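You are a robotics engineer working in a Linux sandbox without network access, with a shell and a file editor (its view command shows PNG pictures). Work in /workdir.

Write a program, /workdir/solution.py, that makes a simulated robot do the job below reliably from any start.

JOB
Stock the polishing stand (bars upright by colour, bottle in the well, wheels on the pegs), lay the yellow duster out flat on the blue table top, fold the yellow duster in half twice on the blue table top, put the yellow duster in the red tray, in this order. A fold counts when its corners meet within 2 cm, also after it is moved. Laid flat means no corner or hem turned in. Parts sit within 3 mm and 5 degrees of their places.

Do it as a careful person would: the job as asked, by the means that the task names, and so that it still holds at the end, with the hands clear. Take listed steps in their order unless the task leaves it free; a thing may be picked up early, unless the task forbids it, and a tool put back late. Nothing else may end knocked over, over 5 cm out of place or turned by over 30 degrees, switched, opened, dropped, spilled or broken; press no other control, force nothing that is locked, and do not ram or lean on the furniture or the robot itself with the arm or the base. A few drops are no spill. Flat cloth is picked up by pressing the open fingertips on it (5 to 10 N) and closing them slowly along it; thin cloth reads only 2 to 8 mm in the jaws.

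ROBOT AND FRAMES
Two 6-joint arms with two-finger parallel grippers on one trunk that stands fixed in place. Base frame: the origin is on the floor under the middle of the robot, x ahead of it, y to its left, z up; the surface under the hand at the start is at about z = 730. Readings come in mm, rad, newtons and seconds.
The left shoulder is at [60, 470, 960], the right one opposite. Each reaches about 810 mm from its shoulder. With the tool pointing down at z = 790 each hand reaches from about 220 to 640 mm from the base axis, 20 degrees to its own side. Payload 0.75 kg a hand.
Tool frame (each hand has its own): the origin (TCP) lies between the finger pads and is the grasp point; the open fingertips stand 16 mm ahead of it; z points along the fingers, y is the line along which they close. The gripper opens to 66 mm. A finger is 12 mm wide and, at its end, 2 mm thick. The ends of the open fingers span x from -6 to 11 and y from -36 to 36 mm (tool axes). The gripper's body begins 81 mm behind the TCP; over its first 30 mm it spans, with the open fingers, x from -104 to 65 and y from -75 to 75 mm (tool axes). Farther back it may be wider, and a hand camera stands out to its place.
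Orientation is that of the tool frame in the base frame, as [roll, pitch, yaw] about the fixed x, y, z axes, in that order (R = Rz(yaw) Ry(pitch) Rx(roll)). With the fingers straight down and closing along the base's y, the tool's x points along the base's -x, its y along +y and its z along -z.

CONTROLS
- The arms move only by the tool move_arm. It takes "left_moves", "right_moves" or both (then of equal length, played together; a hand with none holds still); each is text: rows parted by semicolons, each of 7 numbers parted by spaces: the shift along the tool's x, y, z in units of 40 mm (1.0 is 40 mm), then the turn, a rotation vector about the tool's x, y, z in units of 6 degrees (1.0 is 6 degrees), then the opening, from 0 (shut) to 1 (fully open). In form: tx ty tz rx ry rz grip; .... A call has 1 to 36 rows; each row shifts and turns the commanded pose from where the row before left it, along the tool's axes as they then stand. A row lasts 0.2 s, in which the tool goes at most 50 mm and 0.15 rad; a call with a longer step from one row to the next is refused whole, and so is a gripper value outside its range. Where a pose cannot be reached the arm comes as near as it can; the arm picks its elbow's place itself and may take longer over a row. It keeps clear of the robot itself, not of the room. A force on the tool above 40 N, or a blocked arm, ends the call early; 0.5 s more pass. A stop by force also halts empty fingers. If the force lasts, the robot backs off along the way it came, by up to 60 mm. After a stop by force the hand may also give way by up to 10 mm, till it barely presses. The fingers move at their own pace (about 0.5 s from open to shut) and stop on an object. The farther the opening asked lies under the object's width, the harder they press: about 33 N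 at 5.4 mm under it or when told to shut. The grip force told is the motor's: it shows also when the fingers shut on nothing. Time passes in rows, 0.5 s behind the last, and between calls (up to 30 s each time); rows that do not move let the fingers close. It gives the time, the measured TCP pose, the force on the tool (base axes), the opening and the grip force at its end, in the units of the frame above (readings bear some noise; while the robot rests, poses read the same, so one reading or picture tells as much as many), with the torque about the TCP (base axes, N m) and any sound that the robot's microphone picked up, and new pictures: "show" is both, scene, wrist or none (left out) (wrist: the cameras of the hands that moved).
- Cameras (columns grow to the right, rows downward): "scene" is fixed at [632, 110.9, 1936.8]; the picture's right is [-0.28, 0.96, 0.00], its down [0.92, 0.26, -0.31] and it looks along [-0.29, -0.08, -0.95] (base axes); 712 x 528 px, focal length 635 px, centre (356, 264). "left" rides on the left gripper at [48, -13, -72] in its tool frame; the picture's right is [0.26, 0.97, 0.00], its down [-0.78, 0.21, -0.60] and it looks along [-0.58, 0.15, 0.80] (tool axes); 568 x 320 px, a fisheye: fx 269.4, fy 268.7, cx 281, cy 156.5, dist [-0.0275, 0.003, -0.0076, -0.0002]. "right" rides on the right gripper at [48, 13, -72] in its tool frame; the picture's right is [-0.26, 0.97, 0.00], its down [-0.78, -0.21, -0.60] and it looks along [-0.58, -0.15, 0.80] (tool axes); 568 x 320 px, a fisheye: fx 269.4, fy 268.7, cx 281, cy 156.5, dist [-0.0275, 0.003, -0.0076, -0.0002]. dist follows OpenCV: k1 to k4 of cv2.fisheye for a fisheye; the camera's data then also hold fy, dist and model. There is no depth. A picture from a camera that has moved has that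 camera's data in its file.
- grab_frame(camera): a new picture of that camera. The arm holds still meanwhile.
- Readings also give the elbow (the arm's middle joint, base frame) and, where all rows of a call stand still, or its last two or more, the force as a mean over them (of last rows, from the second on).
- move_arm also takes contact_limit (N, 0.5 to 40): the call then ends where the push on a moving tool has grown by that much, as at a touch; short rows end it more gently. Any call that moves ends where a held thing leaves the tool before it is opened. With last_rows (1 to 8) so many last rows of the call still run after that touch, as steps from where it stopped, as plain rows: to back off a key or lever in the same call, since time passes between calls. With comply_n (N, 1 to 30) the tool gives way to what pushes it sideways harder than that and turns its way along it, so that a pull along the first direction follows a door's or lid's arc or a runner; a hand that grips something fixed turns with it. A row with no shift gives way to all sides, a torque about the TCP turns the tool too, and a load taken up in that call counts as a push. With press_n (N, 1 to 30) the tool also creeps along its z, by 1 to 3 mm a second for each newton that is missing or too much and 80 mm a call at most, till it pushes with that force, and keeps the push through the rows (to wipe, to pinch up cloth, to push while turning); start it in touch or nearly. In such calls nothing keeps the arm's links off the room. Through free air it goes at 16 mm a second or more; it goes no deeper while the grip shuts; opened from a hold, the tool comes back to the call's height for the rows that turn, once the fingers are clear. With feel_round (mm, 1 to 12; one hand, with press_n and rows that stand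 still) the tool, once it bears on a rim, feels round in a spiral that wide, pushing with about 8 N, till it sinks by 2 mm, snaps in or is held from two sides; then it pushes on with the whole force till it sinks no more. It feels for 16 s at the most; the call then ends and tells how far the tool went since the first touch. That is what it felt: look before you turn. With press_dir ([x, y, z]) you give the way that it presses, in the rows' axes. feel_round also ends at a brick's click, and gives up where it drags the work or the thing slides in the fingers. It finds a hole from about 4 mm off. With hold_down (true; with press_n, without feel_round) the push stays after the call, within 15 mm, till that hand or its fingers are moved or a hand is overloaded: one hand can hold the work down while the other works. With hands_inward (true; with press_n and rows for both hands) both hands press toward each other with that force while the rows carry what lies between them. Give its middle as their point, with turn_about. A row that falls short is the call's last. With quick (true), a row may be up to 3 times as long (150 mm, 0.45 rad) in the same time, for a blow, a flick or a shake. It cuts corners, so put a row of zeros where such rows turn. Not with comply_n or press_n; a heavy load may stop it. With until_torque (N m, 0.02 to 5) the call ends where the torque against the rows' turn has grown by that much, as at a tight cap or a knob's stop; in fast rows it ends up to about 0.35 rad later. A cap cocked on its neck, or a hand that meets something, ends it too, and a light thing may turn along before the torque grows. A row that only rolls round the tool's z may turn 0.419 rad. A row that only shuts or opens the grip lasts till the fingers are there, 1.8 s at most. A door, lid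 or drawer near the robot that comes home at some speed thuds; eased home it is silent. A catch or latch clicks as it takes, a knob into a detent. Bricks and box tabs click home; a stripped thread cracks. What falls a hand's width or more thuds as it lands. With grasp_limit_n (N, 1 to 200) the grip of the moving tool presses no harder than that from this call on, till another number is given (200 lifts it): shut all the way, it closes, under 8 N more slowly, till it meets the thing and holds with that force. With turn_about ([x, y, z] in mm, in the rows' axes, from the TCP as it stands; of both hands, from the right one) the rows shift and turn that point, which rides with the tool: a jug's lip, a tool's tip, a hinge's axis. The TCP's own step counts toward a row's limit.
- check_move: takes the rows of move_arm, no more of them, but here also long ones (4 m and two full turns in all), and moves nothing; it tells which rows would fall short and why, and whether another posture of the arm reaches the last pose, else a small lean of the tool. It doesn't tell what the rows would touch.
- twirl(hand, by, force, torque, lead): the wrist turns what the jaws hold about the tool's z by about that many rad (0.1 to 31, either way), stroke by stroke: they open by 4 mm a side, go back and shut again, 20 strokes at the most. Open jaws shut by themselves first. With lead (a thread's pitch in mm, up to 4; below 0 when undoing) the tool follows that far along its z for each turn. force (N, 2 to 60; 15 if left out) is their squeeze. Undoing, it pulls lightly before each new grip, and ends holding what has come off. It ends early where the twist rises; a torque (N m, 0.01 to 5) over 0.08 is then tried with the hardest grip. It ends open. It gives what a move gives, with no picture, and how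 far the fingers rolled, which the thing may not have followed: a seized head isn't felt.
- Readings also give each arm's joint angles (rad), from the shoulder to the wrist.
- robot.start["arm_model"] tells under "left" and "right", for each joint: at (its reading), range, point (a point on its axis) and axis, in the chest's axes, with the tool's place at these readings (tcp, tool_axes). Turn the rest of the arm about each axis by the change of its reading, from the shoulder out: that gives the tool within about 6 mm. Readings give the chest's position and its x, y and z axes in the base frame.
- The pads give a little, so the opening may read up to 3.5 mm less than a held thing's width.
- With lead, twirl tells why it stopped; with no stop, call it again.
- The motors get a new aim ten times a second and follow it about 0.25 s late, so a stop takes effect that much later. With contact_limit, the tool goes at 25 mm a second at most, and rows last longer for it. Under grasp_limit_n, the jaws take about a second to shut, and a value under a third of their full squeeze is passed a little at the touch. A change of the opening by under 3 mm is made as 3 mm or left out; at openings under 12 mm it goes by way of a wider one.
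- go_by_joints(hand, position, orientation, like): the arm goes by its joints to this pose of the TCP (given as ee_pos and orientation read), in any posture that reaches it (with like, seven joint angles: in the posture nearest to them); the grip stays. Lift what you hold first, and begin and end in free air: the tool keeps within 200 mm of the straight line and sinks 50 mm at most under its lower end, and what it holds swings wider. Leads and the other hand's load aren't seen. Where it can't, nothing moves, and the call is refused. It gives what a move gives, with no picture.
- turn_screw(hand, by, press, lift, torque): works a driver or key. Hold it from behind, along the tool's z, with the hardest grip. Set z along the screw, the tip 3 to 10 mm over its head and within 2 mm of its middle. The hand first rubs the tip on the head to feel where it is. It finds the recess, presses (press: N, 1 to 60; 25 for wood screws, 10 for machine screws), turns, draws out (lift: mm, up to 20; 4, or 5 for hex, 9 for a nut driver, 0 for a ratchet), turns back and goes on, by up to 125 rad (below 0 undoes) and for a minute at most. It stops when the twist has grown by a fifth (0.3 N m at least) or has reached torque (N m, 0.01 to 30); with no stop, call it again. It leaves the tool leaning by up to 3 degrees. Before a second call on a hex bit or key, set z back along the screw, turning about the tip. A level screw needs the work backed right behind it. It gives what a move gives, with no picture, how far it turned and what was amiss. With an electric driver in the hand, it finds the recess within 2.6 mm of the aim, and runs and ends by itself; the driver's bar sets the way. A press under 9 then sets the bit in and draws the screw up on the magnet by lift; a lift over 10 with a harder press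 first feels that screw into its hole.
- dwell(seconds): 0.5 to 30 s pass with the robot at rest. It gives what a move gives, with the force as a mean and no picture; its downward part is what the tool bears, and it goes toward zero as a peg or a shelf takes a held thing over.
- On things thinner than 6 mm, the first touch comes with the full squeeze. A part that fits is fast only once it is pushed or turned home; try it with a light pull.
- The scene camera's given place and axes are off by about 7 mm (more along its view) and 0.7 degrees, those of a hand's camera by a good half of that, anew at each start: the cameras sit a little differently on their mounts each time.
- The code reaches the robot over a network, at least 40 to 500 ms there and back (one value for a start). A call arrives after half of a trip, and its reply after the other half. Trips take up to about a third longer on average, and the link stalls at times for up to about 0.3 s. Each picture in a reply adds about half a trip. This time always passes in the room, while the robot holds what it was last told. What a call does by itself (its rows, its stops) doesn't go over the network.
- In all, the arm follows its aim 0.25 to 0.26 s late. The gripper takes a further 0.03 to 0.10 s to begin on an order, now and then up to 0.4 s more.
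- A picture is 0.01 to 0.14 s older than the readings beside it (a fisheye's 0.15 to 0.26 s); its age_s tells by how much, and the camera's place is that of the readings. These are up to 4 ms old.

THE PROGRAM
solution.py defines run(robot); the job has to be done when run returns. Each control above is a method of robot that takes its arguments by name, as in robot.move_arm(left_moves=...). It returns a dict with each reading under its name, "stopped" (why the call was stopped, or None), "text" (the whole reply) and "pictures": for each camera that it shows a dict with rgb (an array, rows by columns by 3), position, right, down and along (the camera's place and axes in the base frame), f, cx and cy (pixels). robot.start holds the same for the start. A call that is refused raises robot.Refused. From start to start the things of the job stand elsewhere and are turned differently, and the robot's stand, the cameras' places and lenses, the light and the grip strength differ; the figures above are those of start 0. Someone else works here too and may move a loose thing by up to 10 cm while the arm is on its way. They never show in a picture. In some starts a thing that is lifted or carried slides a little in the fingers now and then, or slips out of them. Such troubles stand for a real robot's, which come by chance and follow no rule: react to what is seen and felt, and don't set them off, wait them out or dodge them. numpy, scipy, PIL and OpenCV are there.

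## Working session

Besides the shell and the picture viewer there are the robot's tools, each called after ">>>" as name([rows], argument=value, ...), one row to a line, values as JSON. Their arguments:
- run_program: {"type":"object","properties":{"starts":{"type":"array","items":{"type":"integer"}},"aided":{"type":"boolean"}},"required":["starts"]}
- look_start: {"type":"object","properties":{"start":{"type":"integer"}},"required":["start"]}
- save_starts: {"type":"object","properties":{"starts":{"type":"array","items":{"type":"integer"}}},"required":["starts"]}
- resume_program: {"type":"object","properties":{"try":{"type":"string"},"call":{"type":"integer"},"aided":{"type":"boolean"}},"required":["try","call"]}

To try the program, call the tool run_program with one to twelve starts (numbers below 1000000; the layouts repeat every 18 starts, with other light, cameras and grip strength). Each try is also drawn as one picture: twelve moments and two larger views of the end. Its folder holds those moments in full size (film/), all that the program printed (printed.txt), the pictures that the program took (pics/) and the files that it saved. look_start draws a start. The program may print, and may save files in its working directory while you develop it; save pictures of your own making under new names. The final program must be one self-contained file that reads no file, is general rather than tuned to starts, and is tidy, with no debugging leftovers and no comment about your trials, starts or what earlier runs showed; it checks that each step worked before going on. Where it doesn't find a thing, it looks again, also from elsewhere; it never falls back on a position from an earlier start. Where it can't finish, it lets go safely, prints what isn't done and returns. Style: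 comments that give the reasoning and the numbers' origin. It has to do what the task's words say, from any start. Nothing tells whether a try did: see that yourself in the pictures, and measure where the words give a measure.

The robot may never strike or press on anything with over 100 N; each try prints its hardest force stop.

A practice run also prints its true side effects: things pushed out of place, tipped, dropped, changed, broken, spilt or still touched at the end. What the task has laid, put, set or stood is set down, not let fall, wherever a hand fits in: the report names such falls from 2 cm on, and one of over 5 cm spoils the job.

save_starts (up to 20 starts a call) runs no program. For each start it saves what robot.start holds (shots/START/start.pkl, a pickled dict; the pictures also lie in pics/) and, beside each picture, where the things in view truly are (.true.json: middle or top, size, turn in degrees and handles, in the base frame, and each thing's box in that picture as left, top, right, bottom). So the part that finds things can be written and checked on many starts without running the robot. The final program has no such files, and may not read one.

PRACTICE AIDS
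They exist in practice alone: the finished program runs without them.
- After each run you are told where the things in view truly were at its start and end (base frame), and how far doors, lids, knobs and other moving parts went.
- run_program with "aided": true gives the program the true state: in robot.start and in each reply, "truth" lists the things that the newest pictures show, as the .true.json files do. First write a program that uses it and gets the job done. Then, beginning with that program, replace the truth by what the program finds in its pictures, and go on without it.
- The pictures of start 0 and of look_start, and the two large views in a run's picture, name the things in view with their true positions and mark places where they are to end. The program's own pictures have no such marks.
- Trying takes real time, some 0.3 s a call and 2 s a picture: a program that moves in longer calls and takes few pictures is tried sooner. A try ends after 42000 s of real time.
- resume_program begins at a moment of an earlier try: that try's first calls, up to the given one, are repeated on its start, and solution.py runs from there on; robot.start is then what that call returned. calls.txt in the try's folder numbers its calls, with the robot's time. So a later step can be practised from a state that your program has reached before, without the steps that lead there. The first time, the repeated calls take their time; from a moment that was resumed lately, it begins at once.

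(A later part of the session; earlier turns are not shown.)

View /workdir/v/a.png

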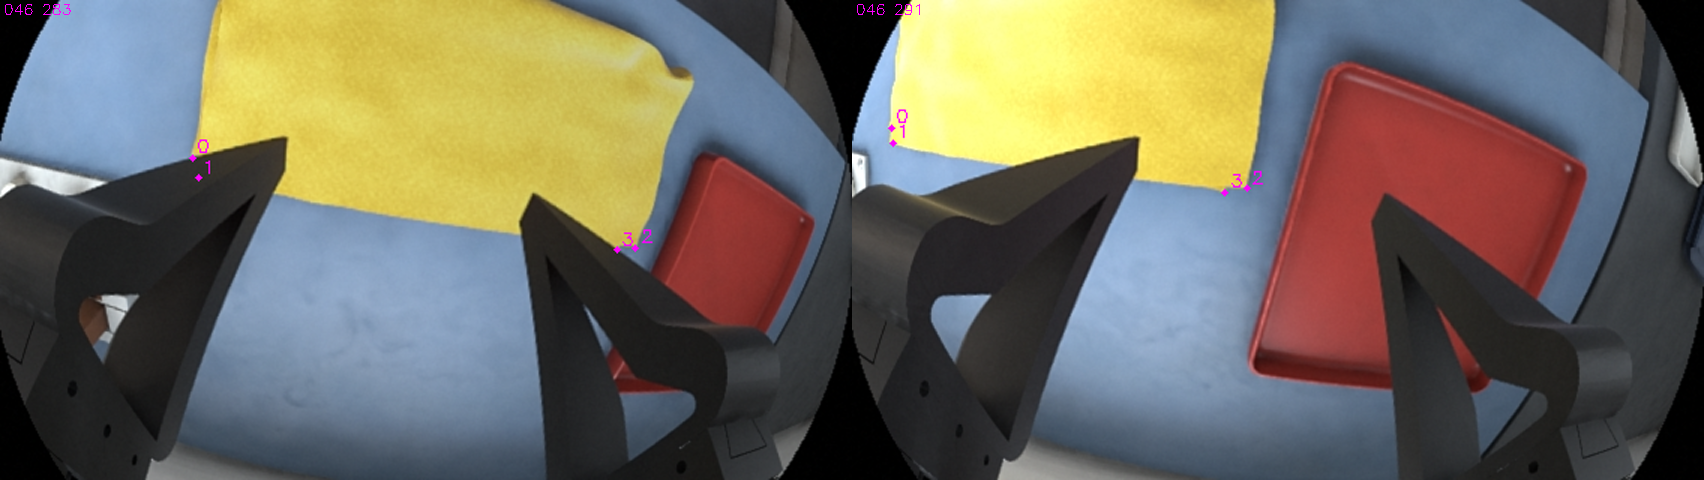

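```bash
cd /workdir; cat > dev/t41.py <<'E'
import cv2,glob,numpy as np,json
best=[]
for f in glob.glob('/workdir/shots/*/pics/*_left.png')+glob.glob('/workdir/runs/0[2-6]*/pics/*_left.png')+glob.glob('/workdir/runs/0[2-6]*/pics/*_right.png'):
    im=cv2.imread(f).astype(int); m=(im[...,2]>1.6*im[...,0])&(im[...,1]>1.4*im[...,0])&(im[...,1]>70)
    if m.sum()>9000:
        g=cv2.GaussianBlur(im[...,1].astype(np.float32),(0,0),2); e=np.hypot(*np.gradient(g))[cv2.erode(m.astype(np.uint8),np.ones((9,9)))>0]
        best.append((int((e>2.0).sum()),f))
best.sort(reverse=True); print(best[:8])
ims=[cv2.resize(cv2.imread(f),None,fx=1.5,fy=1.5,interpolation=cv2.INTER_CUBIC) for _,f in best[:4]]
cv2.imwrite('/workdir/v/a.png',np.vstack([np.hstack(ims[:2]),np.hstack(ims[2:])]))
E
python3 dev/t41.py
```

```text
[(9189, '/workdir/runs/022_start4/pics/346_left.png'), (8991, '/workdir/runs/030_start3/pics/099_left.png'), (8797, '/workdir/runs/039_start3/pics/101_left.png'), (8673, '/workdir/runs/039_start3/pics/099_left.png'), (8618, '/workdir/runs/030_start3/pics/097_left.png'), (8393, '/workdir/runs/029_start3/pics/110_left.png'), (8293, '/workdir/runs/030_start8/pics/220_right.png'), (8241, '/workdir/runs/045_start7/pics/045_left.png')]
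```

View /workdir/v/a.png

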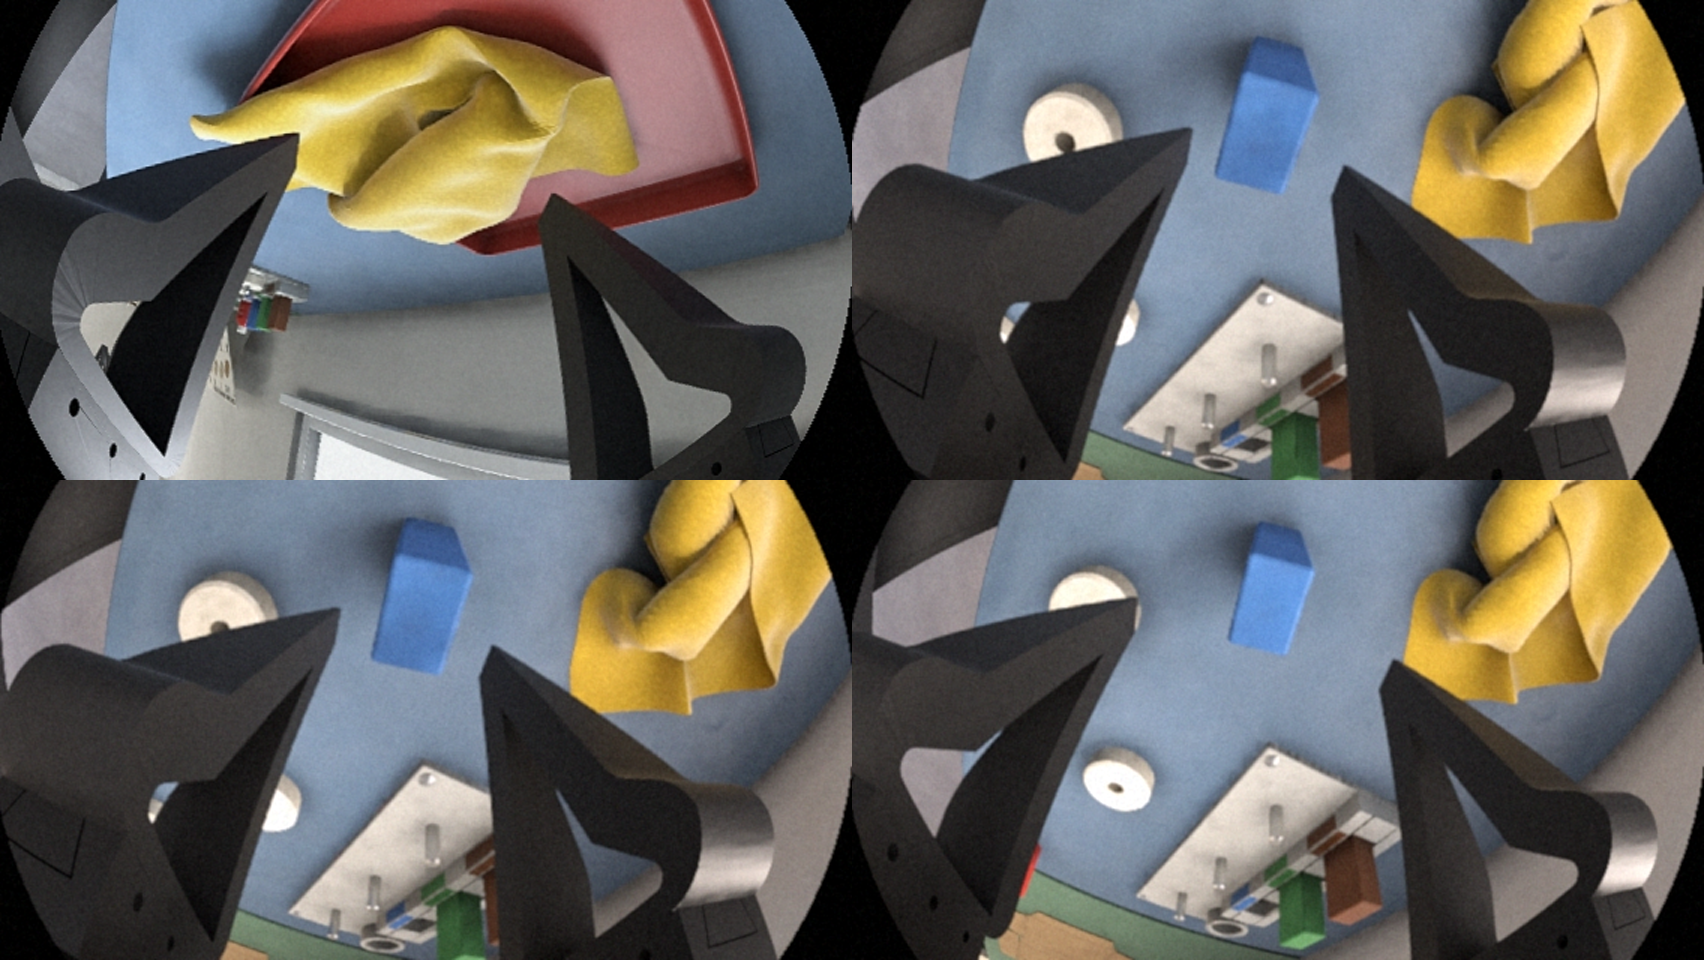

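```bash
cd /workdir
dev/fl.sh 065 066 067 068 | grep -v "start \|left w"; python3 dev/raw.py 3 1.0 067:289,291,293 068:289,291,293; ls runs/067*/v*
```

```text
== 065_start0
280 JOB fold2z(w,cloth)
287 pinched! [[404,-60,13],[428,-55,11],[433,229,5],[439,220,1]]  top 31.00 open 0.46
289 hung! [[400,-86,234],[419,-87,232],[445,17,4],[449,6,1]]  top 248.00 open 0.17
291 half! [[399,88,91],[416,85,87],[444,17,2],[448,5,1]]  top 120.00 open 0.26
291 hem 68.62 [370.7 127.7 822.1]
293 laid [[402,46,7],[428,56,5],[444,16,2],[448,4,1]]  top 37.00 open 0.26
293 tips [368.3 83.4 740.1]
297 fold2 [[418,44,7],[445,62,4],[444,17,3],[448,4,1]]  top 28.00 open 0.26
297 GAPS {(1,0): 32,(2,0): 37,(2,1): 45,(3,0): 50,(3,1): 58,(3,2): 14} 
== 066_start0
280 JOB fold2z(w,cloth,side=1)
287 pinched! [[434,-59,7],[446,-51,9],[410,224,1],[423,218,1]]  top 36.00 open 0.46
289 hung! [[431,180,4],[439,198,9],[392,279,254],[402,277,247]]  top 279.00 open 0.15
291 half! [[429,177,5],[436,189,5],[408,97,82],[418,90,72]]  top 115.00 open 0.29
291 hem 56.67 [369.8 57.5 806.7]
293 laid [[429,177,5],[436,190,6],[409,150,14],[419,142,7]]  top 42.00 open 0.27
293 tips [370.6 111.1 746.5]
297 fold2 [[429,177,5],[436,190,6],[429,146,8],[433,142,5]]  top 29.00 open 0.27
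297 GAPS {(1,0): 15,(2,0): 31,(2,1): 45,(3,0): 35,(3,1): 48,(3,2): 6} 
== 067_start0
280 JOB fold2z(w,cloth)
287 pinched! [[410,-56,21],[429,-57,12],[432,228,5],[438,220,1]]  top 30.00 open 0.46
289 hung! [[415,-54,307],[441,-32,296],[434,-14,28],[428,-31,26]]  top 308.00 open 0.08
291 half! [[409,144,138],[425,142,127],[428,46,1],[408,8,1]]  top 153.00 open 0.28
291 hem 85.01 [369.2 177.5 857.7]
293 laid [[414,32,17],[432,35,6],[429,40,1],[405,5,1]]  top 48.00 open 0.25
293 tips [370.1 62.8 739. ]
297 fold2 [[417,17,9],[443,26,4],[429,32,1],[405,-7,1]]  top 46.00 open 0.26
297 GAPS {(1,0): 28,(2,0): 19,(2,1): 15,(3,0): 27,(3,1): 50,(3,2): 46} 
== 068_start0
280 JOB fold2z(w,cloth,side=1)
287 pinched! [[434,-62,7],[447,-52,8],[409,224,1],[422,220,1]]  top 31.00 open 0.46
289 hung! [[425,215,38],[431,199,58],[411,251,315],[415,252,312]]  top 339.00 open 0.08
291 half! [[419,200,7],[435,167,1],[415,42,116],[417,44,113]]  top 136.00 open 0.30
291 hem 56.09 [370.9 7.3 839.9]
293 laid [[420,200,1],[436,167,1],[414,182,26],[412,187,20]]  top 46.00 open 0.26
293 tips [370.1 148.1 751.4]
297 fold2 [[420,201,1],[436,167,1],[424,190,16],[418,197,3]]  top 34.00 open 0.27
297 GAPS {(1,0): 38,(2,0): 12,(2,1): 26,(3,0): 4,(3,1): 35,(3,2): 9} 
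runs/067_start0/v281.pkl
runs/067_start0/v287.pkl
runs/067_start0/v289.pkl
runs/067_start0/v291.pkl
runs/067_start0/v293.pkl
runs/067_start0/v297.pkl
```

View /workdir/v/a.png

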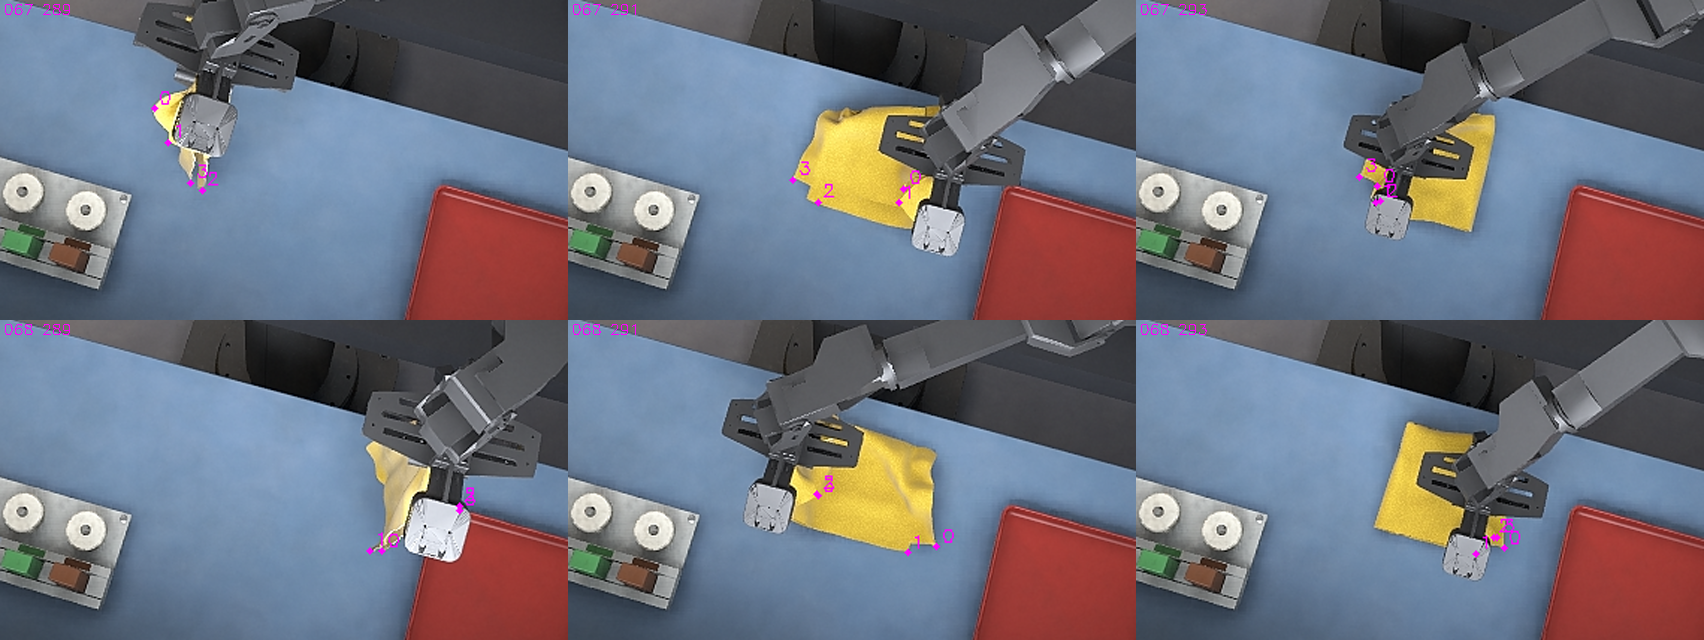

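```bash
cd /workdir; dev/fl.sh 055 056 057 058 059 060 061 | grep -v "start \|ends\|GAPS" | cut -c1-125; python3 dev/sv.py 4 1.2 056:293 057:293 058:293 059:293 060:293 061:293 2>&1 | tail -1
```

```text
== 055_start0
280 JOB fold2s(w,cloth,40,6,9,top=95)
286 left w 2.60
287 pinched! [[435,-57,6],[446,-50,9],[432,223,17],[438,221,1]]  top 27.00 open 0.48
289 hung! [[435,-57,6],[446,-50,10],[429,103,100],[433,233,1]]  top 101.00 open 0.44
291 laid [[435,-57,6],[446,-50,10],[434,-33,21],[447,166,8]]  top 33.00 open 0.35
291 tips [375.5 -19.7 742.2]
295 fold2 [[435,-57,6],[446,-50,9],[433,-36,5],[448,163,9]]  top 32.00 open 0.35
== 056_start0
280 JOB fold2s(w,cloth,40,6,16,top=95)
286 left w 1.60
287 pinched! [[435,-57,6],[446,-50,9],[427,230,11],[437,222,1]]  top 25.00 open 0.48
289 hung! [[435,-57,6],[446,-49,10],[427,107,97],[433,233,1]]  top 101.00 open 0.45
291 laid [[435,-57,6],[446,-50,10],[430,-36,14],[445,169,11]]  top 33.00 open 0.35
291 tips [374.7 -20.1 742.9]
295 fold2 [[435,-57,6],[446,-49,9],[430,-37,6],[444,171,12]]  top 33.00 open 0.35
== 057_start0
280 JOB fold2s(w,cloth,40,6,9,22,side=-1,top=95)
286 left w 0.00
286 Traceback (most recent call last):
 exec(job,globals(),dict(w=w,cloth=cloth))
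 scoop(w,arm,end,-across,span,out,tilt,tilt2,still); cloth_truth(w,'pinched!')
 w.stroke(arm,path,widths,force); note('pinched',arm.name,arm.pose.p - first.p,arm.force,arm.width); w.check_hold(arm)
 raise Lost
<run_path>.Lost

== 058_start0
280 JOB fold2s(w,cloth,52,6,4,top=95,extra=0)
286 left w 10.10
287 pinched! [[435,-57,7],[447,-49,9],[417,230,6],[430,222,1]]  top 35.00 open 0.47
289 hung! [[435,-57,7],[447,-49,10],[424,93,112],[394,223,2]]  top 112.00 open 0.41
291 laid [[435,-57,7],[447,-49,10],[425,-23,39],[449,141,1]]  top 44.00 open 0.34
291 tips [374.5 -11.3 742.3]
295 fold2 [[435,-57,7],[447,-49,10],[420,-48,8],[449,142,1]]  top 38.00 open 0.34
== 059_start0
280 JOB fold2s(w,cloth,64,6,3,top=90,extra=0)
286 left w 4.20
287 pinched! [[435,-58,7],[446,-50,9],[417,221,1],[429,216,1]]  top 39.00 open 0.46
289 hung! [[435,-58,7],[446,-50,10],[413,127,86],[418,127,81]]  top 120.00 open 0.32
291 laid [[436,-59,7],[448,-51,10],[424,33,16],[431,31,8]]  top 51.00 open 0.28
291 tips [375.1 0.8 742.9]
295 fold2 [[436,-59,6],[449,-51,8],[441,-50,8],[446,-23,17]]  top 30.00 open 0.28
== 060_start0
280 JOB [peek(w,w.left,p,yaw,0) for p,yaw in (((420,-50),-60),((420,-50),0),((420,235),-60),((420,235),0))]; w.park(); fold2s
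293 left w 3.50
294 pinched! [[408,-56,18],[429,-54,11],[432,231,5],[438,222,1]]  top 30.00 open 0.46
296 laid [[408,160,12],[436,177,28],[435,259,5],[442,250,1]]  top 55.00 open 0.25
296 tips [368.6 191.9 733.2]
300 fold2 [[416,188,36],[440,233,5],[437,255,5],[443,247,1]]  top 36.00 open 0.26
== 061_start0
280 JOB fold2s(w,cloth,64,6,3,t=55,dx=30,free=(24,30,25))
286 left w 3.40
287 pinched! [[428,-24,7],[435,-39,29],[438,225,5],[441,219,1]]  top 35.00 open 0.45
289 laid [[417,191,4],[441,189,12],[439,239,4],[442,233,1]]  top 43.00 open 0.25
289 tips [398.3 194.1 734.1]
293 fold2 [[415,226,22],[428,251,6],[434,247,4],[437,241,1]]  top 49.00 open 0.25
FileNotFoundError: [Errno 2] No such file or directory: '/workdir/runs/056_start0/v293.pkl'
```

View /workdir/v/a.png

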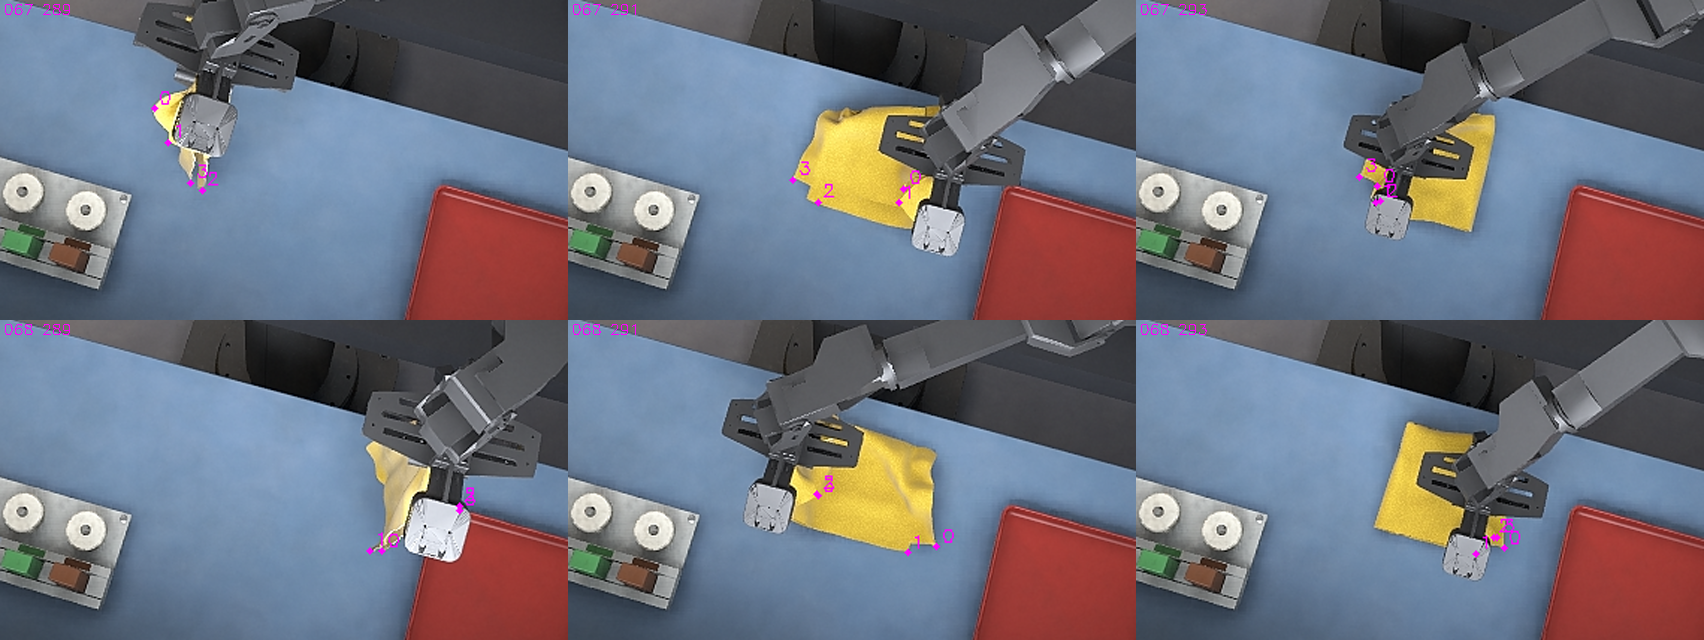

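```bash
cd /workdir && ls && wc -l src/*.py
```

```text
__pycache__
b.sh
build.py
dev
kin0.py
mont.py
pics
runs
shots
solution.py
src
src_old1
src_old2
src_old3
src_old4
src_old5
start0
v
zoom.py
   102 src/00_head.py
   218 src/10_arm.py
   220 src/20_vision.py
   301 src/30_world.py
   216 src/40_parts.py
    78 src/45_room.py
   320 src/50_stock.py
   188 src/55_cloth.py
   248 src/60_hands.py
   289 src/70_duster.py
    65 src/80_fold.py
  2245 total
```

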